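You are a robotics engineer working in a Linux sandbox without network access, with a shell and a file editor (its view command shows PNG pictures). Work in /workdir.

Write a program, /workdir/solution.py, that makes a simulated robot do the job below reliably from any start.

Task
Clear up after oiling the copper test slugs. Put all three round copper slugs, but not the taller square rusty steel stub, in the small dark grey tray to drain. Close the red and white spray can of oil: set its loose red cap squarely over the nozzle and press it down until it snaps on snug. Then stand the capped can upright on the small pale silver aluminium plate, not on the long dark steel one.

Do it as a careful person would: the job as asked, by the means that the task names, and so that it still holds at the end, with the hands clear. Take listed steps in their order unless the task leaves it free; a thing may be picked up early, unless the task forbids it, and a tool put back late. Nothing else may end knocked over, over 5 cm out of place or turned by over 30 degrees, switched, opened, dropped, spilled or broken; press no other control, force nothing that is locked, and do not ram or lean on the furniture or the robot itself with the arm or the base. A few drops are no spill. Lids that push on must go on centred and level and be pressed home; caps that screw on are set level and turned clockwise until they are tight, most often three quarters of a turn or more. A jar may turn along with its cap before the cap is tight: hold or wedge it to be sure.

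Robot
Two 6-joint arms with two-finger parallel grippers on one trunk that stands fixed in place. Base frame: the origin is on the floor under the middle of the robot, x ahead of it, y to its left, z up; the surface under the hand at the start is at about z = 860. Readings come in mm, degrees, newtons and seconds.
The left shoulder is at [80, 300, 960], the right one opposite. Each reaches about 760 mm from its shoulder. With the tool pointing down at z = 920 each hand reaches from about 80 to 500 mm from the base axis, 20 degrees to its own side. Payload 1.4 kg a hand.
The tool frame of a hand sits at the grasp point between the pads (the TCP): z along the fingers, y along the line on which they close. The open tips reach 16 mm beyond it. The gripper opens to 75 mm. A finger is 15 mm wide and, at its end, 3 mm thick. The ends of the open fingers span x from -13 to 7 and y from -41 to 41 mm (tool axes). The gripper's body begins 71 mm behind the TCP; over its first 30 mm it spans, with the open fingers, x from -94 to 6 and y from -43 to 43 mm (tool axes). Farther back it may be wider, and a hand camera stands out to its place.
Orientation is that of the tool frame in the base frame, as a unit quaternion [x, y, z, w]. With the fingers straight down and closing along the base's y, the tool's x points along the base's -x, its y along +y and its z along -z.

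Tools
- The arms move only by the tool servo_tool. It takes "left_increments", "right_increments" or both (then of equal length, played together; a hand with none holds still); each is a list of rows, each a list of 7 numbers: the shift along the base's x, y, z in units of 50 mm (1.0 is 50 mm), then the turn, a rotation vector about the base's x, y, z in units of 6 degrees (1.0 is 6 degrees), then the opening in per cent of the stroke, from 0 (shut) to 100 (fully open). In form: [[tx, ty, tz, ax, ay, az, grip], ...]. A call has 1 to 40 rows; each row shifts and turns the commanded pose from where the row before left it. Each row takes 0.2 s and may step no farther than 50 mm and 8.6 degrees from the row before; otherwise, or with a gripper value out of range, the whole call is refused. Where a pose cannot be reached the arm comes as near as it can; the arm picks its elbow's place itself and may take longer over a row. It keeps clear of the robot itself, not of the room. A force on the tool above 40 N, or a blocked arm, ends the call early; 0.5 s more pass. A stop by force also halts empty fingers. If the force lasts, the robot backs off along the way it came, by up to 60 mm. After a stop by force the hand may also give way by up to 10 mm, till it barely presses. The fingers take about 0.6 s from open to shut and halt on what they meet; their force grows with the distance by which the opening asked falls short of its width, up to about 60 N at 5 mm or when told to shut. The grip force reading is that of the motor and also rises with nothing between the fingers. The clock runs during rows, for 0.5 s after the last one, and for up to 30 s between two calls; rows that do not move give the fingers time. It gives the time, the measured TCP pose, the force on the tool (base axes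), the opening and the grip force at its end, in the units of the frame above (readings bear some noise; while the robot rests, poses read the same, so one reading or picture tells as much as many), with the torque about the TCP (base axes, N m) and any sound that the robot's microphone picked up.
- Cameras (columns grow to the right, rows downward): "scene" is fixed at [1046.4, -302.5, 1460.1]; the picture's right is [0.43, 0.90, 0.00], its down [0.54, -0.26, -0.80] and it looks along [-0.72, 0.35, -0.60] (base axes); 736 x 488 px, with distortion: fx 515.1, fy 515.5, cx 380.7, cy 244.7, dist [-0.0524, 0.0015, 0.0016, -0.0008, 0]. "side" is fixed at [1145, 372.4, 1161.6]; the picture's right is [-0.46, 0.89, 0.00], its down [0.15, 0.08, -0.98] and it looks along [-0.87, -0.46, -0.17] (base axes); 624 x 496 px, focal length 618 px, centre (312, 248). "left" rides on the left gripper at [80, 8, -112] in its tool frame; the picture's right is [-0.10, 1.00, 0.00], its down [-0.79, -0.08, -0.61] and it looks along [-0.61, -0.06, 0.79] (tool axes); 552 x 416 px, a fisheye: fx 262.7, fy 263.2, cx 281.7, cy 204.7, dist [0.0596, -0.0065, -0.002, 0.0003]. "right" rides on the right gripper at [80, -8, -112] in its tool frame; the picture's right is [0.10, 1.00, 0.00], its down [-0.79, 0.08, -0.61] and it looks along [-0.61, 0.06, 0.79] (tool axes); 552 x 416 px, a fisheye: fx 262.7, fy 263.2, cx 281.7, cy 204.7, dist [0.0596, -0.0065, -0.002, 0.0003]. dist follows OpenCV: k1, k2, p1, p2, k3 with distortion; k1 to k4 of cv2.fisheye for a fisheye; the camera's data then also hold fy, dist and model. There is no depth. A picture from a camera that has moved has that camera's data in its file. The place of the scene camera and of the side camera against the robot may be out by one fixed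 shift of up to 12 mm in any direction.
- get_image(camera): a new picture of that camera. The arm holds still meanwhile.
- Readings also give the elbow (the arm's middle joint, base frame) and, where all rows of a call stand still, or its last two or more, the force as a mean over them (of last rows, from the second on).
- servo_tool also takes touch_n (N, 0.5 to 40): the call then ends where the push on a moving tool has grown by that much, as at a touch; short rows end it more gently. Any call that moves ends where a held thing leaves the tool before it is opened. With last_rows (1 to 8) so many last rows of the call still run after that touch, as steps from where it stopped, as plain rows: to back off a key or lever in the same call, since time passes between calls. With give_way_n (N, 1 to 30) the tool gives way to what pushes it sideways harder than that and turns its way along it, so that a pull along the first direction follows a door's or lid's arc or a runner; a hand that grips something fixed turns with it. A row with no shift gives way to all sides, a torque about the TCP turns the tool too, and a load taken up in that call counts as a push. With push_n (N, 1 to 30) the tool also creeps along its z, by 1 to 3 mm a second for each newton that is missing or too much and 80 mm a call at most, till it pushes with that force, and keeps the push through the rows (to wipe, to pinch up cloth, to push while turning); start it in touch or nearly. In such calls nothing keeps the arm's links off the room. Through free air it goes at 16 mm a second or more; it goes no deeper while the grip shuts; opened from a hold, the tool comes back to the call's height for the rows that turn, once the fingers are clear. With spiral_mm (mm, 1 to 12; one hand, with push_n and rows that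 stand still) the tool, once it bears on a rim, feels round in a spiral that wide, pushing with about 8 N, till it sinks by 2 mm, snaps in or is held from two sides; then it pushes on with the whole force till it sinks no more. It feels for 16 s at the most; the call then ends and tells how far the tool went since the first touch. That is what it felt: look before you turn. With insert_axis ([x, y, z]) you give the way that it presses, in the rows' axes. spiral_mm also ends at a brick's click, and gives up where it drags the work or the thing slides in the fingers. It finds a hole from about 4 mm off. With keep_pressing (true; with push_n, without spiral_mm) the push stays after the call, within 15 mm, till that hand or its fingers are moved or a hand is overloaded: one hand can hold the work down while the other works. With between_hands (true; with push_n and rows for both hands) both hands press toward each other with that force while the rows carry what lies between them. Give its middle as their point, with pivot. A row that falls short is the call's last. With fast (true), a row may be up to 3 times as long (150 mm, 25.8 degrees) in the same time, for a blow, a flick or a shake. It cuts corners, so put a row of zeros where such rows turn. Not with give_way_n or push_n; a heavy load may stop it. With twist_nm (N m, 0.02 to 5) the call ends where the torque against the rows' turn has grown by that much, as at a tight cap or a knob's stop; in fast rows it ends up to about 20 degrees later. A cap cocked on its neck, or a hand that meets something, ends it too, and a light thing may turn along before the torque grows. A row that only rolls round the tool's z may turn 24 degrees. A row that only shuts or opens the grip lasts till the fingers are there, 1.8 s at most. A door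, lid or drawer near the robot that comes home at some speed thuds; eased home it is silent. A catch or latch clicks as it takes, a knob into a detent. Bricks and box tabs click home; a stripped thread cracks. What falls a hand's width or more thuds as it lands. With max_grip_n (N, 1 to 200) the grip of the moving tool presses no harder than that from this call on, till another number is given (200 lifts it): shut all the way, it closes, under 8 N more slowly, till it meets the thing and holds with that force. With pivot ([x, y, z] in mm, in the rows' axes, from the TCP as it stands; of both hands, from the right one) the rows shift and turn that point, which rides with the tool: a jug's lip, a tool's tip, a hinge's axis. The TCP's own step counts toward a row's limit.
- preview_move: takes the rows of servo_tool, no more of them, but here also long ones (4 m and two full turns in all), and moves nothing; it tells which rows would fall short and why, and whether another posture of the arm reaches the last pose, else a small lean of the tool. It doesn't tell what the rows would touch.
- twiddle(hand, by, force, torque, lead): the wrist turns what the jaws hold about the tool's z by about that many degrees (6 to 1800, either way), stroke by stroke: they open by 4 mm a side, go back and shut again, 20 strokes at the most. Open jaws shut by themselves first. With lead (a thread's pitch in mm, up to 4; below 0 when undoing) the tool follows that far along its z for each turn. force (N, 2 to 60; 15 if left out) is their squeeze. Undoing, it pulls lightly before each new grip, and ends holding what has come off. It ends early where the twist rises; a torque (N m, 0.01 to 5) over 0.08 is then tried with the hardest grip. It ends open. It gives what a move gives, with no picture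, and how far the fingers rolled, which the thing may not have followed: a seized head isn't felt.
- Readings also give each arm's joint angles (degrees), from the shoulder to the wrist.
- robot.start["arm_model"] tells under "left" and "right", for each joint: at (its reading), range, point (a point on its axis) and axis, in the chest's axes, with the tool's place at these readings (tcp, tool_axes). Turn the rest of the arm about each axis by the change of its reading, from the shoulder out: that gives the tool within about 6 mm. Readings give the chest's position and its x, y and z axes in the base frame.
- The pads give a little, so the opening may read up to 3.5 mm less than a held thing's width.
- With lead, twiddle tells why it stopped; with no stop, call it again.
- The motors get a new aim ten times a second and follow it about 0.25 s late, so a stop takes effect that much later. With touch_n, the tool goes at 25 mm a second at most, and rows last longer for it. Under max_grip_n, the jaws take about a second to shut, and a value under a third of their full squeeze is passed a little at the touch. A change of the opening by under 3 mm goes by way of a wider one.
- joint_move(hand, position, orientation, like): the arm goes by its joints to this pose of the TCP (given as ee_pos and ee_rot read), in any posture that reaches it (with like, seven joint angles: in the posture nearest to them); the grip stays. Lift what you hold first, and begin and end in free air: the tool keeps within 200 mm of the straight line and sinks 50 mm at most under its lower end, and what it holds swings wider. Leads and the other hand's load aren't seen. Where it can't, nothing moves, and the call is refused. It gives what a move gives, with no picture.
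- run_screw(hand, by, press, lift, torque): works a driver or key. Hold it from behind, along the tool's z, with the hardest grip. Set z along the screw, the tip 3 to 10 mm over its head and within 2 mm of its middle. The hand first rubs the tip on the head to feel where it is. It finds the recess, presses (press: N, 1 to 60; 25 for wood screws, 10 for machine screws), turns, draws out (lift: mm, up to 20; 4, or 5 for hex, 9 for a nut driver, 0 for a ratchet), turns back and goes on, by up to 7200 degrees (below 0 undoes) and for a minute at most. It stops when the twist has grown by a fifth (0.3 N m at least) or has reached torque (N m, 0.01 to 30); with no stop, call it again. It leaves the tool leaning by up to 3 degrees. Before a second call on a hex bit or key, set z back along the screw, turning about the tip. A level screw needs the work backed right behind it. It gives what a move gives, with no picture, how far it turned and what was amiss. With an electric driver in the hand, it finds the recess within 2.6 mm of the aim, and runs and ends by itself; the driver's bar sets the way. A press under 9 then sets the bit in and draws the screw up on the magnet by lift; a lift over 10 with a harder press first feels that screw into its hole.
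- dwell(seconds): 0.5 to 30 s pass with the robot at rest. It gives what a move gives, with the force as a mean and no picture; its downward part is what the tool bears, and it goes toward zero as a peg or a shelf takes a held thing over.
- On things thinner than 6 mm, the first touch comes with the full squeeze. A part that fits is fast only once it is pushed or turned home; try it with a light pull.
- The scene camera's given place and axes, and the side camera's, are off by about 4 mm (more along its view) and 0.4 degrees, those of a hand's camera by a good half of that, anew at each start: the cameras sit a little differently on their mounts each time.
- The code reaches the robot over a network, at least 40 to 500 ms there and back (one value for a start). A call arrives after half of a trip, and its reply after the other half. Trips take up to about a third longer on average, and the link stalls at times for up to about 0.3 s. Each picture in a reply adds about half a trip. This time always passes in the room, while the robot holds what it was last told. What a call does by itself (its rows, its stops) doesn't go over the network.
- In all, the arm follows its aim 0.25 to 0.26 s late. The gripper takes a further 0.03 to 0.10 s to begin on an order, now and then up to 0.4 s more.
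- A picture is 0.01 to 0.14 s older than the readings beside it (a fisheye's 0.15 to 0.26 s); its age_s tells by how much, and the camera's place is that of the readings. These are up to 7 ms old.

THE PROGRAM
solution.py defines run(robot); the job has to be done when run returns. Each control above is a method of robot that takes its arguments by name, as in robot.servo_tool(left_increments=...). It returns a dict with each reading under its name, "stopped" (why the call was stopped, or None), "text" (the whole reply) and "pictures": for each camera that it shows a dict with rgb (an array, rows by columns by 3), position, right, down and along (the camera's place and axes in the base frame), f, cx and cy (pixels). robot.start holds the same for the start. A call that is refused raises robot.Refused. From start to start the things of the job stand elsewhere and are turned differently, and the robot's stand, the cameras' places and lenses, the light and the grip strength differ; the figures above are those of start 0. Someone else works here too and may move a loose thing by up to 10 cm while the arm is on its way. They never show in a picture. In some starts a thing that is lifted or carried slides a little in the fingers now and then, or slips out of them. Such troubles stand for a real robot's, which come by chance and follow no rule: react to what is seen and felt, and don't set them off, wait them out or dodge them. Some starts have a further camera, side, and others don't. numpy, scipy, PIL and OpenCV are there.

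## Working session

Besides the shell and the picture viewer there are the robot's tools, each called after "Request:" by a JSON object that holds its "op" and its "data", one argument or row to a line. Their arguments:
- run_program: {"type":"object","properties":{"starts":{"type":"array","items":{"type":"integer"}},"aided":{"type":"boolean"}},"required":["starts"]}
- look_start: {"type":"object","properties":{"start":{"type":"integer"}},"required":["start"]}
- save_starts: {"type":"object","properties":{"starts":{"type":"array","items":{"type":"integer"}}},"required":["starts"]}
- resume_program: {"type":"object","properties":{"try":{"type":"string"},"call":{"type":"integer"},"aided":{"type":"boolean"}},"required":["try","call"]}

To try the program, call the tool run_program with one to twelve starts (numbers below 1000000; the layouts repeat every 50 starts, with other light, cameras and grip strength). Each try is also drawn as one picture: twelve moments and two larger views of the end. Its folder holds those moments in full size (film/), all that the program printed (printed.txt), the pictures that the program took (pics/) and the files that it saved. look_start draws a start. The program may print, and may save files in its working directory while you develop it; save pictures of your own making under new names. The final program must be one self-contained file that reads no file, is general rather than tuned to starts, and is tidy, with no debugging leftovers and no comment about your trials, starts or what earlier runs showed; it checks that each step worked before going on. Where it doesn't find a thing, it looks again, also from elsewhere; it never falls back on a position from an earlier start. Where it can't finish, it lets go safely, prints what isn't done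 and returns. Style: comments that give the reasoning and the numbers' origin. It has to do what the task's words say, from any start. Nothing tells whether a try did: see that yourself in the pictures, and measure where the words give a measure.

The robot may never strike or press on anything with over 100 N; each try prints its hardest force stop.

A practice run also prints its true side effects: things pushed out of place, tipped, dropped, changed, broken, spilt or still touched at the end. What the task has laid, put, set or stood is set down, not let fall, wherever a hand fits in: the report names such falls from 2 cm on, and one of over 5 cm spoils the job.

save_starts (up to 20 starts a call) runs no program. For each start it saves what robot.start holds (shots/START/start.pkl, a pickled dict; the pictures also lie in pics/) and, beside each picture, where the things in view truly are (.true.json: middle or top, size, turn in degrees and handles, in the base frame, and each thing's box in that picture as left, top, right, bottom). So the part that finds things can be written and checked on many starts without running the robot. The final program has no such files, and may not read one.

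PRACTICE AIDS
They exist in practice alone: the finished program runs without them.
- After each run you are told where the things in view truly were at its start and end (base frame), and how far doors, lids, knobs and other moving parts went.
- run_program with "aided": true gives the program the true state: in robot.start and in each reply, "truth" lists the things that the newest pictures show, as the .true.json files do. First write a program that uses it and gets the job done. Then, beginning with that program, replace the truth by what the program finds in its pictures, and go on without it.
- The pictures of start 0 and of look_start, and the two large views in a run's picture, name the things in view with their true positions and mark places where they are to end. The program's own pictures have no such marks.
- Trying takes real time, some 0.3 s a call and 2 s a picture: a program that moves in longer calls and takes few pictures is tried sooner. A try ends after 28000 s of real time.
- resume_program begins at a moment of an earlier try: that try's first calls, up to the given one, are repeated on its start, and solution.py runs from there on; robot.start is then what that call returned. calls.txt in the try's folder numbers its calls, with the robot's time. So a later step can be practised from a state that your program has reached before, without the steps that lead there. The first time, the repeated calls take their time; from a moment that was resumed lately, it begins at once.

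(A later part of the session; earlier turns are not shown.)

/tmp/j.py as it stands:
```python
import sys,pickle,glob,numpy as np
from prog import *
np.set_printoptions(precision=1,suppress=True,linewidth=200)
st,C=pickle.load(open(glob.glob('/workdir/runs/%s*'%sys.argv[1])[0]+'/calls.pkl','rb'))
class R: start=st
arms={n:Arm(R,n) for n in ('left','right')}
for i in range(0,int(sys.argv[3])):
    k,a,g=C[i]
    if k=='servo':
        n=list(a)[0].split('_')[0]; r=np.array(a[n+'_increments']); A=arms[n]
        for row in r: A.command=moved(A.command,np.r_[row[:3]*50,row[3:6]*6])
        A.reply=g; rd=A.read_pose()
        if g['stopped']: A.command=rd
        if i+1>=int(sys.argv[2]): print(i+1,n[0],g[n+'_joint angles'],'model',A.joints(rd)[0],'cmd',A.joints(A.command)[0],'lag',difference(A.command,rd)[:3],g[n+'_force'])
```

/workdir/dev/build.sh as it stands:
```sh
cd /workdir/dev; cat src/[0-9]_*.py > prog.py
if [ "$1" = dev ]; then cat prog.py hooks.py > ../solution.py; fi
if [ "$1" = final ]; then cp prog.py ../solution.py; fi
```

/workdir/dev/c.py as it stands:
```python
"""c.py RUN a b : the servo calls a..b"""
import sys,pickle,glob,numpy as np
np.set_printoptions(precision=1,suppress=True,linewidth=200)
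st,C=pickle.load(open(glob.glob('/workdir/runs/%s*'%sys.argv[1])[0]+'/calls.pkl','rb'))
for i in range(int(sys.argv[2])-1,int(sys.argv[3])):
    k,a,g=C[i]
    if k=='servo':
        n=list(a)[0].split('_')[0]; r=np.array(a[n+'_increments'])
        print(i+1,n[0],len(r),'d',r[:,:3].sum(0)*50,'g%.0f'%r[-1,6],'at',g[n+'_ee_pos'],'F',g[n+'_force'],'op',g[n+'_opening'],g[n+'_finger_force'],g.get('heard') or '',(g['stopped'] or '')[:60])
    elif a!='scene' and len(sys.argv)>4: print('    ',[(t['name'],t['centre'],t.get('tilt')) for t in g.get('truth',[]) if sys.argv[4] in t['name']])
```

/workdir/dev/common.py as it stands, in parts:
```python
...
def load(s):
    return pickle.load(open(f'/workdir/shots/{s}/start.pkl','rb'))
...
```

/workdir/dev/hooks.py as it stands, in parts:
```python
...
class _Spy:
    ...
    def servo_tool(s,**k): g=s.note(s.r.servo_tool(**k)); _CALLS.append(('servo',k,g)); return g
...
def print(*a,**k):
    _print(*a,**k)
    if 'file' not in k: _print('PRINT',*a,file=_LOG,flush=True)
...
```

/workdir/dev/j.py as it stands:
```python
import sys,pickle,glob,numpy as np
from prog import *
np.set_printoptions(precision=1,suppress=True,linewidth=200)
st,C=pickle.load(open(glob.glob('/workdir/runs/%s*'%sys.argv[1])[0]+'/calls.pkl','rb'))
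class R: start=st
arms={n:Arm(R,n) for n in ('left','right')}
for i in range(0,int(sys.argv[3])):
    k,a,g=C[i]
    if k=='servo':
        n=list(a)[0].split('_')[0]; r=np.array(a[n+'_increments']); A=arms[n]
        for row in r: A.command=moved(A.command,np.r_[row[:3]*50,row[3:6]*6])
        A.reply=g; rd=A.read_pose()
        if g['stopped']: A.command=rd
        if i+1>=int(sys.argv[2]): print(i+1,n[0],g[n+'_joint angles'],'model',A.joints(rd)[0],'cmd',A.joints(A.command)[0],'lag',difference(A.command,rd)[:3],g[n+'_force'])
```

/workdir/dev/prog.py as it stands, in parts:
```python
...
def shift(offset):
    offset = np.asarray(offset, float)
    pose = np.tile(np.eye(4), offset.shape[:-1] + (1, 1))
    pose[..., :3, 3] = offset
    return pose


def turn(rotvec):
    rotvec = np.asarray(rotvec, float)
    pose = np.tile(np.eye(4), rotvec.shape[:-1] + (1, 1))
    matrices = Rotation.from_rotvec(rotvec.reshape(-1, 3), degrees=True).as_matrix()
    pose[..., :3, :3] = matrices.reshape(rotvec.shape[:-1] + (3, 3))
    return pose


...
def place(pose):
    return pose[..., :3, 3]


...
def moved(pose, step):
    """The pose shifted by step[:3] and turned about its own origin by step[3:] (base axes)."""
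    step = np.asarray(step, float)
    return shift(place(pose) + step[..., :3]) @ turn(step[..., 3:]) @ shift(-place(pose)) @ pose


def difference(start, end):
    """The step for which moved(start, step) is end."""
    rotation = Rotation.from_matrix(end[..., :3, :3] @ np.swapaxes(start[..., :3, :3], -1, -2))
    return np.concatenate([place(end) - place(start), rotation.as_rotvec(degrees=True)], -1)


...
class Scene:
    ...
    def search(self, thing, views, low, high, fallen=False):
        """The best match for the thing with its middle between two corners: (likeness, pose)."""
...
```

View /workdir/runs/016_start32/film.png

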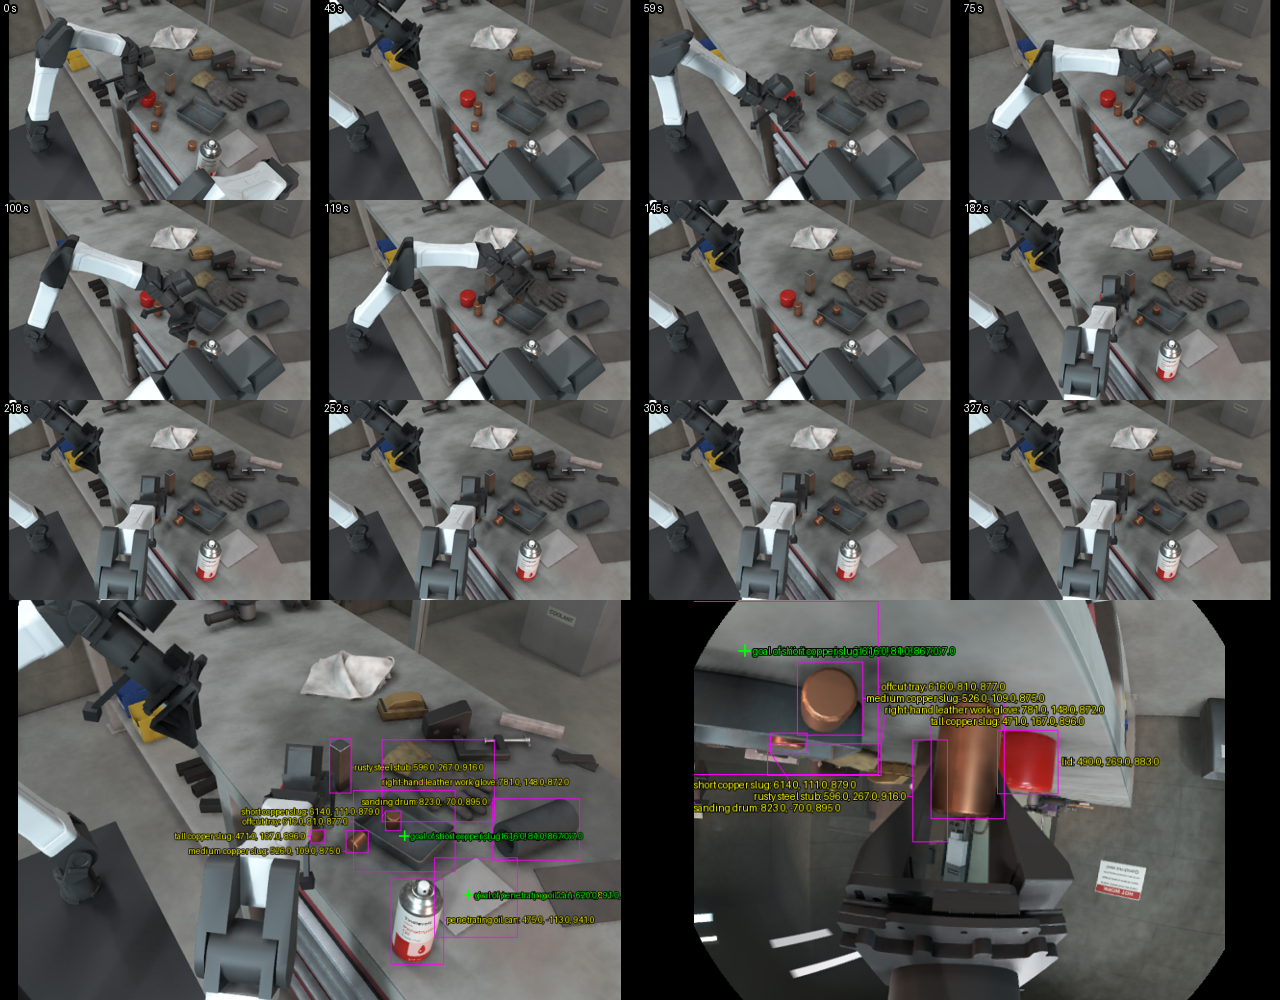

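```bash
cd /workdir/dev; python c.py 016_start32 26 31 medium; python c.py 016_start32 90 122 | cut -c1-170; python j.py 016_start32 92 102
```

```text
26 l 2 d [ 7.8 -3.5 10.1] g0 at [439.0, 129.3, 878.7] F [-1.6, 0.5, -1.7] op 28.2 51.7  
27 l 4 d [-0.4  0.2 33.3] g0 at [437.6, 130.0, 902.4] F [-0.1, 0.0, -4.9] op 28.2 52.3  
     [('medium copper slug', [434.0, 132.0, 900.0], 1)]
30 l 10 d [153.7 -40.3  34.9] g0 at [600.7, 86.0, 959.0] F [0.4, -0.5, 0.7] op 0.0 40.0  stopped in row 10 (left hand): the held thing left the tool;
31 l 5 d [0. 0. 0.] g0 at [600.7, 86.1, 958.9] F [1.5, -0.7, 0.2] op 0.0 39.8  
90 r 6 d [  9.6  11.6 -55.2] g64 at [477.8, 210.0, 944.7] F [-3.2, -5.9, 0.9] op 48.1 0.0  
91 r 2 d [ 1.  -1.6  0. ] g64 at [478.9, 209.2, 944.1] F [0.6, -1.5, 2.2] op 48.1 0.1  
92 r 2 d [ 0.1 -1.  -0. ] g64 at [479.4, 209.1, 944.3] F [1.3, 1.7, 2.7] op 48.1 0.1  
93 r 2 d [-0.3 -0.9  0. ] g64 at [478.4, 207.6, 940.4] F [1.6, 1.5, 0.6] op 48.1 0.3  
96 r 5 d [0. 0. 0.] g0 at [478.8, 207.4, 940.3] F [2.6, 4.1, 2.3] op 33.5 52.5  
97 r 4 d [10.  11.9 56. ] g0 at [479.1, 207.6, 940.8] F [-0.1, 0.9, -0.5] op 33.5 51.2  stopped in row 4 (right hand): the arm was blocked; the comm
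98 r 5 d [0. 0. 0.] g0 at [479.1, 207.6, 940.9] F [0.0, 1.1, 0.3] op 33.5 51.8  
99 r 5 d [ 9.8 11.6 56.2] g0 at [479.3, 207.5, 940.9] F [-0.7, 0.4, -1.4] op 33.5 52.0  stopped in row 5 (right hand): the arm was blocked; the comm
100 r 5 d [0. 0. 0.] g0 at [479.3, 207.6, 940.9] F [-0.8, 0.6, 0.5] op 33.5 52.5  
101 r 5 d [ 9.7 11.6 56.3] g0 at [479.2, 207.7, 941.0] F [-0.1, -0.5, -0.7] op 33.5 52.0  stopped in row 5 (right hand): the arm was blocked; the comm
102 r 5 d [0. 0. 0.] g0 at [479.2, 207.7, 941.0] F [0.0, 0.6, -0.3] op 33.5 52.1  
103 r 5 d [ 9.7 11.6 56.3] g0 at [480.3, 208.5, 944.7] F [-6.3, -7.9, -5.1] op 33.5 52.2  
106 r 3 d [-16.7 -22.1  32.8] g0 at [457.0, 180.8, 944.0] F [0.7, 1.1, -1.4] op 33.4 52.6  stopped in row 3 (right hand): the arm was blocked; the comm
107 r 5 d [0. 0. 0.] g0 at [456.9, 180.7, 943.7] F [0.9, 2.2, -1.9] op 33.4 52.0  
108 r 5 d [10.8 12.8 50.2] g0 at [458.2, 182.7, 940.6] F [0.4, 0.6, -0.4] op 33.5 52.1  stopped in row 5 (right hand): the arm was blocked; the comm
109 r 5 d [0. 0. 0.] g0 at [457.0, 182.9, 939.3] F [0.6, -0.8, -0.3] op 33.4 52.5  stopped in row 5 (right hand): the arm was blocked; the comm
110 r 5 d [11.  13.1 50. ] g0 at [457.3, 182.7, 939.4] F [-0.1, 1.0, -1.2] op 33.4 51.8  stopped in row 5 (right hand): the arm was blocked; the comm
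111 r 5 d [0. 0. 0.] g0 at [457.3, 182.7, 939.4] F [-0.3, -0.9, -0.5] op 33.4 51.7  
112 r 5 d [11.  13.1 50.1] g0 at [460.0, 184.7, 944.9] F [3.7, 5.0, -3.8] op 33.4 51.8  
115 r 3 d [ 3.8  1.4 38.3] g0 at [457.0, 180.1, 940.5] F [0.6, 0.7, -2.1] op 33.5 51.8  stopped in row 3 (right hand): the arm was blocked; the comm
116 r 5 d [0. 0. 0.] g0 at [457.0, 180.1, 940.5] F [1.5, 0.2, -1.8] op 33.4 51.8  
117 r 5 d [11.  13.  50.1] g0 at [459.0, 182.4, 939.8] F [-1.3, 0.7, -1.2] op 33.5 51.9  stopped in row 5 (right hand): the arm was blocked; the comm
118 r 5 d [0. 0. 0.] g0 at [459.0, 182.4, 939.8] F [0.0, 0.5, -1.4] op 33.4 51.6  
119 r 5 d [10.9 12.9 50.5] g0 at [468.1, 191.4, 962.1] F [-5.5, -6.2, -6.6] op 33.4 52.2  
122 r 3 d [ 4.   1.5 37.7] g0 at [462.3, 185.5, 943.3] F [0.1, 0.5, -1.9] op 33.4 51.6  stopped in row 3 (right hand): the arm was blocked; the comm
92 r [51.6, 46.3, 0.0, 72.8, -6.8, 93.5, -2.7] model [51.6 46.3 59.1  6.9  3.5 -2.8] cmd [51.6 47.  59.   6.8  3.2 -2.5] lag [ 0.8 -0.9  7.9] [1.3, 1.7, 2.7]
93 r [51.6, 46.3, 0.0, 73.5, -7.1, 93.5, -2.7] model [51.6 46.2 59.8  6.5  3.6 -2.7] cmd [51.5 46.8 59.4  6.7  3.1 -2.5] lag [ 0.1 -1.5  4. ] [1.6, 1.5, 0.6]
96 r [51.5, 46.3, 0.0, 73.6, -7.3, 93.6, -2.7] model [51.6 46.2 59.9  6.4  3.8 -2.7] cmd [51.5 46.8 59.4  6.7  3.1 -2.5] lag [ 0.5 -1.7  3.9] [2.6, 4.1, 2.3]
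97 r [51.6, 46.2, 0.0, 73.7, -7.8, 93.7, -2.7] model [51.6 46.2 60.   6.2  3.7 -2.7] cmd [51.6 46.2 60.   6.2  3.7 -2.7] lag [0. 0. 0.] [-0.1, 0.9, -0.5]
98 r [51.6, 46.2, 0.0, 73.7, -7.8, 93.7, -2.7] model [51.6 46.1 60.2  5.8  3.8 -2.7] cmd [51.6 46.2 60.   6.2  3.7 -2.7] lag [0.  0.  0.1] [0.0, 1.1, 0.3]
99 r [51.6, 46.2, 0.0, 73.9, -8.0, 93.6, -2.8] model [51.5 46.1 60.3  5.6  3.7 -2.7] cmd [51.5 46.1 60.3  5.6  3.7 -2.7] lag [0. 0. 0.] [-0.7, 0.4, -1.4]
100 r [51.5, 46.2, 0.0, 73.9, -8.0, 93.6, -2.8] model [51.5 46.1 60.3  5.6  3.7 -2.7] cmd [51.5 46.1 60.3  5.6  3.7 -2.7] lag [0.  0.1 0. ] [-0.8, 0.6, 0.5]
101 r [51.6, 46.2, 0.0, 73.9, -8.1, 93.6, -2.9] model [51.6 46.1 60.3  5.6  3.7 -2.9] cmd [51.6 46.1 60.3  5.6  3.7 -2.9] lag [0. 0. 0.] [-0.1, -0.5, -0.7]
102 r [51.6, 46.2, 0.0, 73.9, -8.1, 93.6, -2.9] model [51.6 46.1 60.3  5.6  3.7 -2.9] cmd [51.6 46.1 60.3  5.6  3.7 -2.9] lag [0. 0. 0.] [0.0, 0.6, -0.3]
```

```bash
cd /workdir/dev; export OMP_NUM_THREADS=1 OPENBLAS_NUM_THREADS=1; cat > t_bl.py <<'EOF'
import pickle,glob,re,sys,numpy as np
from prog import *
np.set_printoptions(precision=1,suppress=True,linewidth=200)
def pose(g,h): return shift(g[h+'_ee_pos'])@turn(Rotation.from_quat(g[h+'_ee_rot']).as_rotvec(degrees=True))
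rows=[]
for d in sorted(glob.glob('/workdir/runs/01[0-9]*')):
    try: st,C=pickle.load(open(d+'/calls.pkl','rb'))
    except Exception: continue
    cmd={h:pose(st,h) for h in('left','right')}; prev=dict(cmd)
    for i,(k,a,g) in enumerate(C):
        if k!='servo': continue
        h=list(a)[0].split('_')[0]; R=np.array(a[h+'_increments']); n=len(R); s=g['stopped']
        if s: n=int(re.search(r'row (\d+)',s)[1]) if re.search(r'row (\d+)',s) else n
        c0=cmd[h]; hist=[]
        for r in R[:n]: cmd[h]=moved(cmd[h],np.r_[r[:3]*50,r[3:6]*6]); hist.append(cmd[h])
        p=pose(g,h); l=difference(p,cmd[h]); l0=difference(prev[h],c0)
        rows.append((d.split('/')[-1],i+1,h[0],n,len(R),norm(l0[:3]),norm(l0[3:]),norm(l[:3]),norm(l[3:]),norm(place(cmd[h])-place(c0)),norm(place(p)-place(prev[h])),'BLOCK' if s and 'blocked' in s else ('stop' if s else ''),l[2]))
        prev[h]=p
        if s: cmd[h]=p
pickle.dump(rows,open('/tmp/rows.pkl','wb'))
f=lambda r:'%s c%d %s row %d/%d lag0 %.0f %.1f -> lag %.0f %.1f cmd moved %.0f tool moved %.0f %s dz %.0f'%r
print('blocked'); [print(f(r)) for r in rows if r[11]=='BLOCK' and ('start32' not in r[0] or r[1]<123)]
print('largest lags, not stopped'); [print(f(r)) for r in sorted([r for r in rows if not r[11]],key=lambda r:-r[7])[:14]]
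print('largest lags, not stopped, tool still'); [print(f(r)) for r in sorted([r for r in rows if not r[11] and r[10]<3],key=lambda r:-r[7])[:22]]
EOF
python t_bl.py
```

```text
blocked
012_start16 c235 r row 2/2 lag0 96 18.2 -> lag 117 22.4 cmd moved 16 tool moved 5 BLOCK dz -98
014_start17 c213 l row 2/2 lag0 94 17.4 -> lag 114 21.5 cmd moved 16 tool moved 4 BLOCK dz -96
014_start19 c149 l row 2/2 lag0 100 18.2 -> lag 123 22.8 cmd moved 17 tool moved 6 BLOCK dz -105
016_start32 c97 r row 4/4 lag0 4 0.7 -> lag 54 8.5 cmd moved 58 tool moved 1 BLOCK dz 52
016_start32 c99 r row 5/5 lag0 0 0.2 -> lag 58 8.7 cmd moved 58 tool moved 0 BLOCK dz 56
016_start32 c101 r row 5/5 lag0 0 0.0 -> lag 58 9.1 cmd moved 58 tool moved 0 BLOCK dz 56
016_start32 c106 r row 3/3 lag0 54 8.4 -> lag 89 14.3 cmd moved 43 tool moved 36 BLOCK dz 86
016_start32 c108 r row 5/5 lag0 0 0.0 -> lag 56 8.8 cmd moved 53 tool moved 4 BLOCK dz 54
016_start32 c109 r row 5/5 lag0 0 0.0 -> lag 2 0.3 cmd moved 0 tool moved 2 BLOCK dz 1
016_start32 c110 r row 5/5 lag0 0 0.0 -> lag 53 8.4 cmd moved 53 tool moved 0 BLOCK dz 50
016_start32 c115 r row 3/3 lag0 47 7.2 -> lag 90 14.2 cmd moved 38 tool moved 7 BLOCK dz 87
016_start32 c117 r row 5/5 lag0 0 0.0 -> lag 53 8.2 cmd moved 53 tool moved 3 BLOCK dz 51
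016_start32 c122 r row 3/3 lag0 29 4.0 -> lag 86 12.7 cmd moved 38 tool moved 21 BLOCK dz 85
largest lags, not stopped
014_start18 c207 l row 2/2 lag0 104 19.1 -> lag 120 22.4 cmd moved 18 tool moved 1  dz -104
014_start18 c206 l row 2/2 lag0 88 16.2 -> lag 104 19.1 cmd moved 18 tool moved 2  dz -92
015_start18 c164 l row 2/2 lag0 88 16.1 -> lag 103 18.8 cmd moved 18 tool moved 3  dz -90
013_start12 c147 l row 2/2 lag0 85 15.8 -> lag 101 18.6 cmd moved 17 tool moved 2  dz -88
016_start33 c143 l row 2/2 lag0 87 16.6 -> lag 100 19.5 cmd moved 14 tool moved 2  dz -84
014_start19 c148 l row 2/2 lag0 85 15.3 -> lag 100 18.2 cmd moved 17 tool moved 2  dz -87
016_start28 c161 r row 2/2 lag0 86 17.1 -> lag 99 19.9 cmd moved 15 tool moved 2  dz -79
012_start16 c234 r row 2/2 lag0 82 15.5 -> lag 96 18.2 cmd moved 16 tool moved 2  dz -82
014_start17 c212 l row 2/2 lag0 80 14.7 -> lag 94 17.4 cmd moved 16 tool moved 2  dz -81
016_start27 c180 l row 2/2 lag0 80 14.0 -> lag 94 16.7 cmd moved 16 tool moved 2  dz -82
012_start5 c153 r row 2/2 lag0 80 16.5 -> lag 91 19.0 cmd moved 13 tool moved 2  dz -72
013_start9 c185 r row 2/2 lag0 77 15.8 -> lag 88 18.1 cmd moved 13 tool moved 2  dz -71
015_start18 c163 l row 2/2 lag0 72 12.9 -> lag 88 16.1 cmd moved 18 tool moved 1  dz -78
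011_start7 c137 l row 2/2 lag0 72 12.8 -> lag 88 15.9 cmd moved 18 tool moved 3  dz -79
largest lags, not stopped, tool still
014_start18 c207 l row 2/2 lag0 104 19.1 -> lag 120 22.4 cmd moved 18 tool moved 1  dz -104
014_start18 c206 l row 2/2 lag0 88 16.2 -> lag 104 19.1 cmd moved 18 tool moved 2  dz -92
015_start18 c164 l row 2/2 lag0 88 16.1 -> lag 103 18.8 cmd moved 18 tool moved 3  dz -90
013_start12 c147 l row 2/2 lag0 85 15.8 -> lag 101 18.6 cmd moved 17 tool moved 2  dz -88
016_start33 c143 l row 2/2 lag0 87 16.6 -> lag 100 19.5 cmd moved 14 tool moved 2  dz -84
014_start19 c148 l row 2/2 lag0 85 15.3 -> lag 100 18.2 cmd moved 17 tool moved 2  dz -87
016_start28 c161 r row 2/2 lag0 86 17.1 -> lag 99 19.9 cmd moved 15 tool moved 2  dz -79
012_start16 c234 r row 2/2 lag0 82 15.5 -> lag 96 18.2 cmd moved 16 tool moved 2  dz -82
014_start17 c212 l row 2/2 lag0 80 14.7 -> lag 94 17.4 cmd moved 16 tool moved 2  dz -81
016_start27 c180 l row 2/2 lag0 80 14.0 -> lag 94 16.7 cmd moved 16 tool moved 2  dz -82
012_start5 c153 r row 2/2 lag0 80 16.5 -> lag 91 19.0 cmd moved 13 tool moved 2  dz -72
013_start9 c185 r row 2/2 lag0 77 15.8 -> lag 88 18.1 cmd moved 13 tool moved 2  dz -71
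015_start18 c163 l row 2/2 lag0 72 12.9 -> lag 88 16.1 cmd moved 18 tool moved 1  dz -78
011_start7 c137 l row 2/2 lag0 72 12.8 -> lag 88 15.9 cmd moved 18 tool moved 3  dz -79
014_start18 c205 l row 2/2 lag0 72 13.2 -> lag 88 16.2 cmd moved 18 tool moved 2  dz -79
016_start33 c142 l row 2/2 lag0 74 14.0 -> lag 87 16.6 cmd moved 15 tool moved 1  dz -75
013_start10 c154 l row 2/2 lag0 71 12.4 -> lag 86 15.7 cmd moved 18 tool moved 2  dz -77
015_start24 c199 r row 2/2 lag0 75 15.2 -> lag 86 17.5 cmd moved 13 tool moved 2  dz -71
016_start28 c160 r row 2/2 lag0 73 14.6 -> lag 86 17.1 cmd moved 15 tool moved 2  dz -71
013_start12 c146 l row 2/2 lag0 70 12.7 -> lag 85 15.8 cmd moved 17 tool moved 2  dz -76
014_start19 c147 l row 2/2 lag0 69 12.2 -> lag 85 15.3 cmd moved 17 tool moved 1  dz -76
015_start23 c148 r row 2/2 lag0 74 15.5 -> lag 85 18.1 cmd moved 13 tool moved 2  dz -67
```

```bash
cd /workdir/dev; python - <<'EOF'
import pickle,cv2,numpy as np
st,C=pickle.load(open('/workdir/runs/016_start32/calls.pkl','rb'))
print(list(st['pictures']))
for i in (97,109): print(C[i-1][2]['text'][:1500]); print()
im=C[103][2]['pictures']['scene']['rgb']; h=C[104][2]['pictures']['right']['rgb']
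a=cv2.resize(im[130:430,180:480],None,fx=3,fy=3,interpolation=cv2.INTER_CUBIC); b=cv2.resize(h,None,fx=900/416,fy=900/416)[:900]
cv2.imwrite('/workdir/view/a.png',np.hstack([a,b])[...,::-1])
EOF
```

```text
['scene', 'right', 'left', 'side']
clock: 189.2
left_ee_pos: [306.0, 266.1, 1121.3]
left_ee_rot: [0.233, 0.912, -0.097, 0.324]
left_force: [0.7, 0.9, -0.1]
left_torque: [0.04, 0.03, 0.0]
left_opening: 47.8
left_finger_force: 0.0
left_joint angles: [-1.5, -20.5, 0.0, 93.0, 72.6, 70.0, -23.8]
left_elbow: [-13.3, 297.0, 1206.7]
right_ee_pos: [479.1, 207.6, 940.8]
right_ee_rot: [-0.363, 0.747, 0.206, 0.518]
right_force: [-0.1, 0.9, -0.5]
right_torque: [0.01, 0.03, -0.02]
right_opening: 33.5
right_finger_force: 51.2
right_joint angles: [51.6, 46.2, 0.0, 73.7, -7.8, 93.7, -2.7]
right_elbow: [186.1, -134.2, 1143.4]
right joints allow a turn about the tool's z of: [120.0, -110.0]
chest position: [-0.1, -0.0, 960.0]
chest axes: [[1.0, 0.0, 0.0], [0.0, 1.0, 0.0], [0.0, 0.0, 1.0]]
stops so far: 1
stopped in row 4 (right hand): the arm was blocked; the commanded pose is now the measured one

clock: 212.1
left_ee_pos: [306.0, 266.1, 1121.3]
left_ee_rot: [0.233, 0.912, -0.097, 0.324]
left_force: [-0.2, -0.6, -0.1]
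left_mean force: [-0.17, 0.14, -0.14]
left_torque: [0.03, 0.02, 0.01]
left_opening: 47.8
left_finger_force: 0.1
left_joint angles: [-1.4, -20.5, 0.0, 93.0, 72.6, 70.0, -23.8]
left_elbow: [-13.3, 297.0, 1206.7]
right_ee_pos: [457.0, 182.9, 939.3]
right_ee_rot: [-0.382, 0.772, 0.189, 0.471]
right_force: [0.6, -0.8, -0.3]
right_mean force: [0.32, 0.73, -1.54]
right_torque: [0.09, -0.06, 0.01]
right_opening: 33.4
right_finger_force: 52.5
right_joint angles: [51.6, 41.0, 0.0, 77.8, 0.3, 93.0, -2.8]
right_elbow: [181.5, -149.0, 1158.2]
right joints allow a turn about the tool's z of: [120.0, -110.0]
chest position: [-0.1, -0.0, 960.0]
chest axes: [[1.0, 0.0, 0.0], [0.0, 1.0, 0.0], [0.0, 0.0, 1.0]]
stops so far: 6
stopped in row 5 (right hand): the arm was blocked; the commanded pose is now the measured one
```

View /workdir/view/a.png

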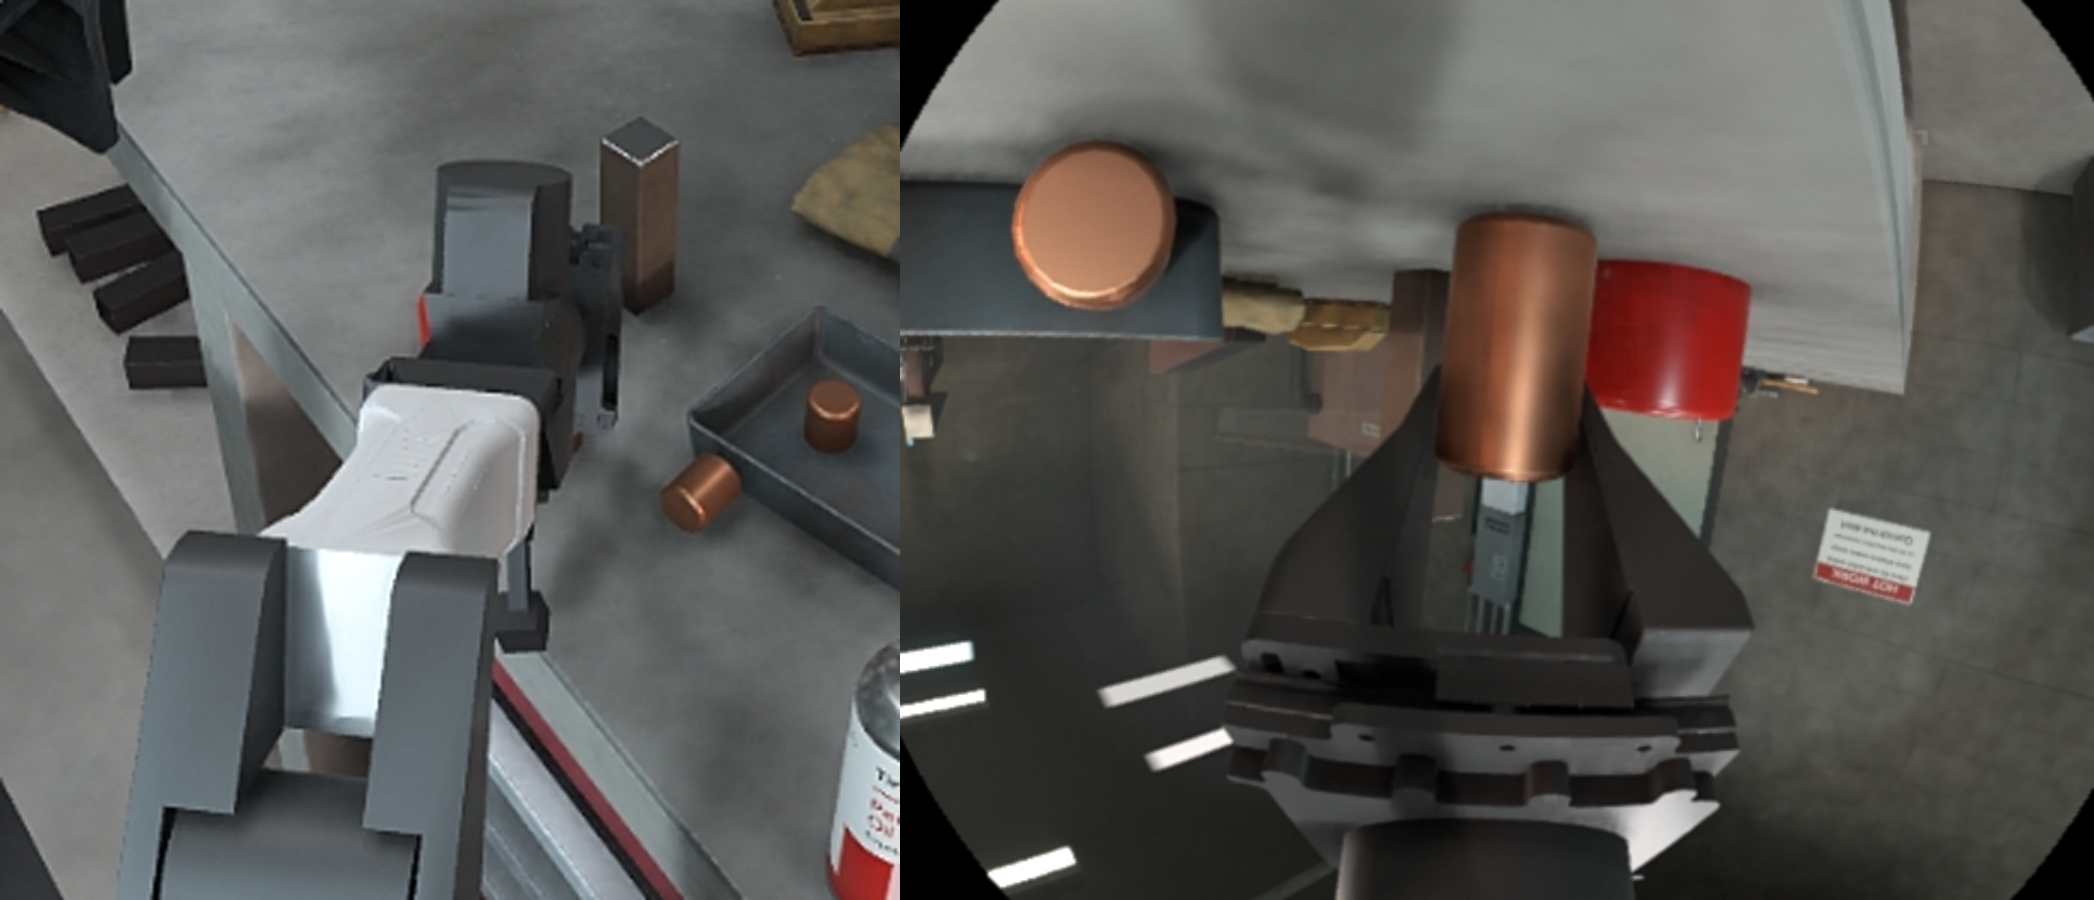

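```bash
cd /workdir; head -3 runs/016_start32/calls.txt | cut -c1-150; sed -n '93,99p' runs/016_start32/calls.txt | cut -c1-120; cat > solution.py <<'EOF'
import numpy as np
def run(robot):
    def m(name,rows,g):
        r=robot.servo_tool(right_increments=[[x/50,y/50,z/50,0,0,0,g] for x,y,z in rows])
        print(name,r['clock'],r['right_ee_pos'],r['right_force'],r['right_opening'],r['right_joint angles'][1::2],r['right_joint angles'][4],(r['stopped'] or '')[11:50])
    Z=[(0,0,0)]
    m('up',[(0,0,15)]*2+Z,64)
    for i in range(2): m('still',Z*8,64)
    m('down',[(0,0,-15)]*2+Z,64)
    m('close',Z*5,0)
    for i in range(2): m('still',Z*8,0)
    for i in range(9): m('step',[(0,0,10)]+Z,0)
    m('still',Z*5,0)
    m('lift',[(0,0,30)]*4,0)
    for i in range(2): m('still',Z*5,0)
    m('lift long',[(0,0,8)]*12+Z*10,0)
    m('back',[(-12,-15,20)]*5+Z*5,0)
    m('still',Z*5,0)
EOF
```

```text
1 1.9 s servo_tool
2 5.2 s servo_tool
3 7.1 s servo_tool
93 181.5 s servo_tool
94 181.7 s get_image
95 181.9 s get_image
96 187.2 s servo_tool
97 189.2 s servo_tool
98 190.8 s servo_tool
99 193.1 s servo_tool
```

Request:
{"op": "resume_program", "data": {
  "try": "016_start32",
  "call": 95,
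  "aided": true
}}

```text
start 32: the program ran to its end; ended at 218 s after 23 calls; force stops 0; side effects: copper slug is still touched; medium copper slug was let fall 4 cm into its place; picture: runs/017_start32/film.png
truly, at the start (base frame, mm): tall copper slug middle [488.0, 191.0, 889.0], turned -13.0 degrees; offcut tray middle [613.0, 80.0, 877.0], turned -74.0 degrees; medium copper slug middle [435.0, 131.0, 877.0], turned -96.0 degrees; short copper slug middle [497.0, -12.0, 875.0], turned -164.0 degrees; lid middle [490.0, 269.0, 883.0], turned -90.0 degrees; penetrating oil can middle [475.0, -113.0, 941.0], turned -32.0 degrees; aluminium coupon middle [620.0, -91.0, 862.0], turned 0.0 degrees; tool chest key middle [399.0, -240.0, 765.0], turned to 0.0 degrees (shut 0.0, open 90.0); rusty steel stub middle [596.0, 267.0, 916.0], turned -80.0 degrees; top tool chest drawer middle [574.0, -240.0, 691.0], slid to 0.0 (shut 0.0, open 380.0); second tool chest drawer middle [574.0, -240.0, 616.0], slid to 0.0 (shut 0.0, open 380.0); third tool chest drawer middle [565.0, -240.0, 518.0], slid to 0.0 (shut 0.0, open 380.0); right-hand leather work glove middle [781.0, 148.0, 872.0]
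truly, at the end (base frame, mm): tall copper slug middle [399.0, 87.0, 1060.0], turned -15.0 degrees; offcut tray middle [616.0, 81.0, 877.0], turned -76.0 degrees; medium copper slug middle [526.0, 109.0, 875.0], turned -74.0 degrees; short copper slug middle [614.0, 111.0, 879.0], turned -124.0 degrees; lid middle [490.0, 269.0, 883.0], turned -90.0 degrees; penetrating oil can middle [475.0, -113.0, 941.0], turned -32.0 degrees; aluminium coupon middle [620.0, -91.0, 862.0], turned 0.0 degrees; rusty steel stub middle [596.0, 267.0, 916.0], turned -80.0 degrees; right-hand leather work glove middle [781.0, 148.0, 872.0]
truly, parts that move: tool chest key turns from 0 (shut) to 90 (open) degrees: 0 at the start, 0 to 0 on the way, 0 at the end; top tool chest drawer slides from 0 (shut) to 380 (open) mm: 0 at the start, 0 to 0 on the way, 0 at the end; second tool chest drawer slides from 0 (shut) to 380 (open) mm: 0 at the start, 0 to 0 on the way, 0 at the end; third tool chest drawer slides from 0 (shut) to 380 (open) mm: 0 at the start, 0 to 0 on the way, 0 at the end; G-clamp pad slides from 0 (shut) to 70 (open) mm: 50 at the start, 50 to 50 on the way, 50 at the end; G-clamp screw turns from 0 (shut) to 12600 (open) degrees: 9000 at the start, 9000 to 9000 on the way, 9000 at the end
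up 183.2 [477.1, 206.2, 949.0] [-0.7, -0.1, -2.8] 48.3 [45.8, 70.8, 93.5] -2.3 
still 185.5 [477.2, 206.3, 949.4] [-0.2, -0.2, -2.9] 48.3 [45.8, 70.8, 93.5] -2.3 
still 187.8 [477.1, 206.4, 950.1] [0.6, 0.7, -2.8] 48.3 [45.8, 70.8, 93.5] -2.3 
down 189.1 [478.7, 208.1, 944.8] [1.7, 1.5, 0.9] 48.3 [45.9, 73.4, 93.5] -7.2 
close 190.9 [477.9, 207.9, 942.5] [0.1, 1.7, 2.6] 33.3 [45.9, 73.9, 93.7] -7.7 
still 193.2 [477.9, 207.9, 942.5] [1.0, 1.1, 1.3] 33.3 [45.9, 73.9, 93.7] -7.7 
still 195.5 [477.9, 207.9, 942.5] [0.5, 0.1, 1.1] 33.3 [45.9, 73.9, 93.7] -7.7 
step 196.6 [477.8, 206.9, 943.4] [-0.6, -0.4, -2.1] 33.3 [45.8, 73.6, 93.7] -6.9 
step 197.7 [477.3, 204.9, 943.6] [-4.3, -5.4, -3.7] 33.3 [45.8, 72.5, 93.5] -4.5 
step 198.8 [475.8, 203.5, 944.0] [-1.3, -2.2, -3.5] 33.3 [45.7, 71.4, 93.6] -2.0 
step 199.9 [473.6, 201.1, 944.3] [-2.1, -2.8, -5.1] 33.3 [45.7, 70.1, 93.6] 1.1 
step 200.9 [471.9, 198.1, 944.7] [-1.9, -2.2, -5.3] 33.3 [45.6, 68.9, 93.5] 4.0 
step 202.5 [468.1, 194.8, 942.1] [-0.6, 0.0, -0.8] 33.3 [45.7, 67.6, 93.4] 7.4 row 2 (right hand): the arm was blocked
step 203.6 [466.6, 193.1, 942.3] [-3.9, -3.8, -2.9] 33.3 [45.6, 67.0, 93.4] 9.2 
step 204.7 [463.3, 189.4, 942.7] [-0.5, -2.3, -3.3] 33.3 [45.6, 65.7, 93.4] 12.4 
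step 205.7 [460.1, 184.5, 941.8] [-7.5, -10.2, -5.9] 33.3 [45.6, 64.3, 93.3] 16.0 
still 207.4 [460.1, 184.6, 942.0] [-5.5, -6.4, -6.3] 33.3 [45.6, 64.3, 93.3] 16.0 
lift 208.9 [465.3, 189.0, 1046.4] [-4.7, -6.6, -6.4] 33.3 [56.3, 20.6, 93.2] 48.4 
still 210.6 [464.7, 188.1, 1044.9] [-4.5, -5.4, -5.4] 33.3 [56.5, 20.0, 93.2] 49.1 
still 212.2 [464.7, 188.1, 1044.9] [-3.1, -4.6, -5.1] 33.3 [56.6, 20.0, 93.2] 49.1 
lift long 213.8 [457.9, 180.7, 1017.7] [-0.4, -1.6, -2.2] 33.3 [58.1, 20.2, 92.9] 52.8 row 2 (right hand): the arm was blocked
back 216.5 [400.7, 108.8, 1107.8] [6.1, 8.8, 3.7] 33.3 [34.2, 39.7, 93.0] 59.3 
still 218.1 [400.6, 108.4, 1105.0] [6.1, 8.9, 3.4] 33.3 [34.2, 40.2, 93.0] 59.1
```

```bash
cd /workdir/dev; sh build.sh dev; python - <<'EOF'
import pickle,numpy as np,os,re
rows=pickle.load(open('/tmp/rows.pkl','rb'))
def err(run,c):
    best=None; k=0
    for l in open('/workdir/runs/'+run+'/log.txt'):
        m=re.match(r'  L\d+ c(\d+)',l)
        if m: k=int(m[1])
        m=re.search(r'err \[(.*?)\]',l)
        if m and (best is None or abs(k-c)<best[0]): best=(abs(k-c),m[1])
    return ' '.join(best[1].split())
seen={}
for r in sorted([r for r in rows if not r[11] and r[12]>30],key=lambda r:-r[7]):
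    seen[r[0]]=seen.get(r[0],0)+1
    if seen[r[0]]<=2 and sum(min(v,2) for v in seen.values())<30: print('%s c%d %s row %d/%d lag0 %.0f %.1f -> lag %.0f %.1f cmd moved %.0f tool moved %.0f %s dz %.0f'%r,'err',err(r[0],r[1]))
print()
for r in sorted([r for r in rows if not r[11] and r[12]<-30 and r[5]<20],key=lambda r:-r[7])[:6]: print('%s c%d %s row %d/%d lag0 %.0f %.1f -> lag %.0f %.1f cmd moved %.0f tool moved %.0f %s dz %.0f'%r,'err',err(r[0],r[1]))
EOF
```

```text
013_start9 c95 r row 4/4 lag0 44 7.6 -> lag 70 10.0 cmd moved 33 tool moved 7  dz 68 err 4.1 17. -1.7 -1.5 -1.7 1.9
011_start5 c110 r row 4/4 lag0 40 0.9 -> lag 70 6.2 cmd moved 33 tool moved 2  dz 57 err -1.8 -14.8 -14.7 -4.5 -1.5 1.7
011_start5 c111 r row 4/4 lag0 70 6.2 -> lag 68 6.4 cmd moved 32 tool moved 35  dz 54 err -2.9 -15. -15.3 -4.8 -1.1 2.1
012_start4 c66 r row 4/4 lag0 44 7.4 -> lag 68 9.7 cmd moved 33 tool moved 10  dz 65 err -6. 2.6 -9.8 -0.8 1.3 0.2
013_start11 c135 r row 4/4 lag0 46 8.2 -> lag 67 9.6 cmd moved 33 tool moved 11  dz 65 err 1.6 -7.2 -22.2 -4.5 2.2 -0.
012_start1 c94 r row 4/4 lag0 50 8.2 -> lag 67 9.3 cmd moved 33 tool moved 15  dz 65 err -2.1 -19.5 -17.2 -1.7 2.7 1.4
014_start13 c104 l row 4/4 lag0 48 7.4 -> lag 66 9.2 cmd moved 33 tool moved 14  dz 64 err -3.7 -4.9 -1.1 1.1 -1.2 -0.5
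013_start11 c141 r row 2/2 lag0 48 7.6 -> lag 64 9.4 cmd moved 8 tool moved 21  dz 63 err -2.8 -4.8 -21.3 -3.2 2.3 0.2
012_start1 c102 r row 2/2 lag0 64 9.9 -> lag 64 9.9 cmd moved 3 tool moved 3  dz 62 err -3. -14.9 -17.2 -0.4 1.7 1.8
014_start18 c151 l row 4/4 lag0 43 7.0 -> lag 60 8.5 cmd moved 33 tool moved 15  dz 57 err 4.2 12.6 -17.6 1.2 4.8 -0.2
014_start13 c138 r row 4/4 lag0 42 7.4 -> lag 59 9.0 cmd moved 34 tool moved 16  dz 56 err 0.7 -13.4 -8.9 1.7 2.6 1.2
015_start23 c92 r row 4/4 lag0 41 7.0 -> lag 59 9.0 cmd moved 33 tool moved 14  dz 56 err 6.8 -0.2 -9.4 -1.8 1.1 2.4
016_start35 c73 l row 2/2 lag0 47 7.5 -> lag 59 8.7 cmd moved 5 tool moved 13  dz 57 err -7.7 3.2 -0.5 -0.1 -0. -0.1
012_start30 c63 r row 4/4 lag0 46 7.7 -> lag 59 9.1 cmd moved 33 tool moved 21  dz 55 err 4.7 -4.2 0.3 -1.7 -1.8 -2.2
013_start30 c127 r row 4/4 lag0 45 7.7 -> lag 58 8.9 cmd moved 34 tool moved 19  dz 55 err 4.8 -5.2 0.5 -1.7 -1.8 -2.2
011_start1 c97 r row 7/7 lag0 45 7.2 -> lag 58 8.0 cmd moved 42 tool moved 53  dz 56 err -1.6 -17.5 -11.7 -0. 3.6 1.3
016_start35 c67 l row 4/4 lag0 42 7.3 -> lag 58 8.8 cmd moved 34 tool moved 17  dz 55 err -12.4 6.6 1.1 -0. -0.3 -0.3
015_start18 c102 l row 4/4 lag0 42 7.4 -> lag 57 8.5 cmd moved 33 tool moved 17  dz 54 err 5.6 13.8 -17.2 1.2 4.6 -0.3
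011_start3 c105 r row 2/2 lag0 56 7.9 -> lag 57 8.2 cmd moved 3 tool moved 3  dz 55 err -2.4 -7.4 -20.3 -1.5 3.9 0.
011_start3 c104 r row 7/7 lag0 46 7.1 -> lag 56 7.9 cmd moved 49 tool moved 58  dz 55 err -2.4 -7.4 -20.3 -1.5 3.9 0.
011_start1 c98 r row 2/2 lag0 58 8.0 -> lag 56 7.9 cmd moved 1 tool moved 2  dz 54 err -1.6 -17.5 -11.7 -0. 3.6 1.3
016_start27 c125 l row 2/2 lag0 28 5.7 -> lag 56 8.7 cmd moved 20 tool moved 36  dz 53 err -15.4 -0.2 5.2 -1. -2.3 0.5
014_start18 c284 r row 4/4 lag0 28 4.8 -> lag 55 7.4 cmd moved 33 tool moved 6  dz 54 err -9. 0.1 12.9 0.4 -2.8 1.4
016_start34 c70 l row 2/2 lag0 37 6.7 -> lag 55 8.5 cmd moved 10 tool moved 18  dz 53 err 5.9 12.6 -3.8 0.3 1.6 -1.9
016_start32 c103 r row 5/5 lag0 0 0.0 -> lag 54 8.4 cmd moved 58 tool moved 4  dz 53 err 17.1 -11.4 -37. -3.1 6.7 -1.6
010_start2 c29 l row 2/2 lag0 37 6.2 -> lag 54 8.3 cmd moved 3 tool moved 18  dz 52 err 5.5 5.4 -11.2 2. 4. 0.6
012_start16 c144 l row 4/4 lag0 35 6.6 -> lag 54 9.0 cmd moved 33 tool moved 15  dz 50 err 2.4 1.8 -3.9 1.1 0.9 -1.
016_start28 c60 l row 4/4 lag0 38 7.1 -> lag 54 8.6 cmd moved 34 tool moved 17  dz 50 err 0.9 1.9 -3.2 1.6 -0.4 1.1
012_start4 c74 r row 4/4 lag0 53 8.3 -> lag 54 8.4 cmd moved 12 tool moved 12  dz 51 err -3.1 4. -7.5 0.1 1.4 1.1

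014_start18 c247 r row 6/6 lag0 20 4.2 -> lag 44 6.1 cmd moved 65 tool moved 2  dz -43 err -4.1 30.8 -14.5 1.7 -0.5 2.6
011_start1 c207 r row 3/3 lag0 20 3.5 -> lag 38 7.5 cmd moved 19 tool moved 2  dz -34 err -7.2 -14.2 -6. 0.3 2.7 1.2
016_start29 c135 l row 3/3 lag0 19 3.6 -> lag 38 7.6 cmd moved 19 tool moved 1  dz -33 err -0.5 6.2 -0.7 0.3 0.7 -0.5
012_start1 c177 r row 3/3 lag0 20 3.6 -> lag 38 7.5 cmd moved 19 tool moved 1  dz -33 err -7.7 -13. -6.2 0.3 2.7 0.9
015_start22 c245 r row 3/3 lag0 20 3.6 -> lag 37 7.2 cmd moved 18 tool moved 1  dz -32 err -1.3 4.5 -2.9 -2.4 0. 3.3
015_start21 c147 l row 3/3 lag0 20 3.1 -> lag 37 6.7 cmd moved 19 tool moved 2  dz -33 err -0.2 -4.6 -2.7 -0.5 1.7 0.7
```

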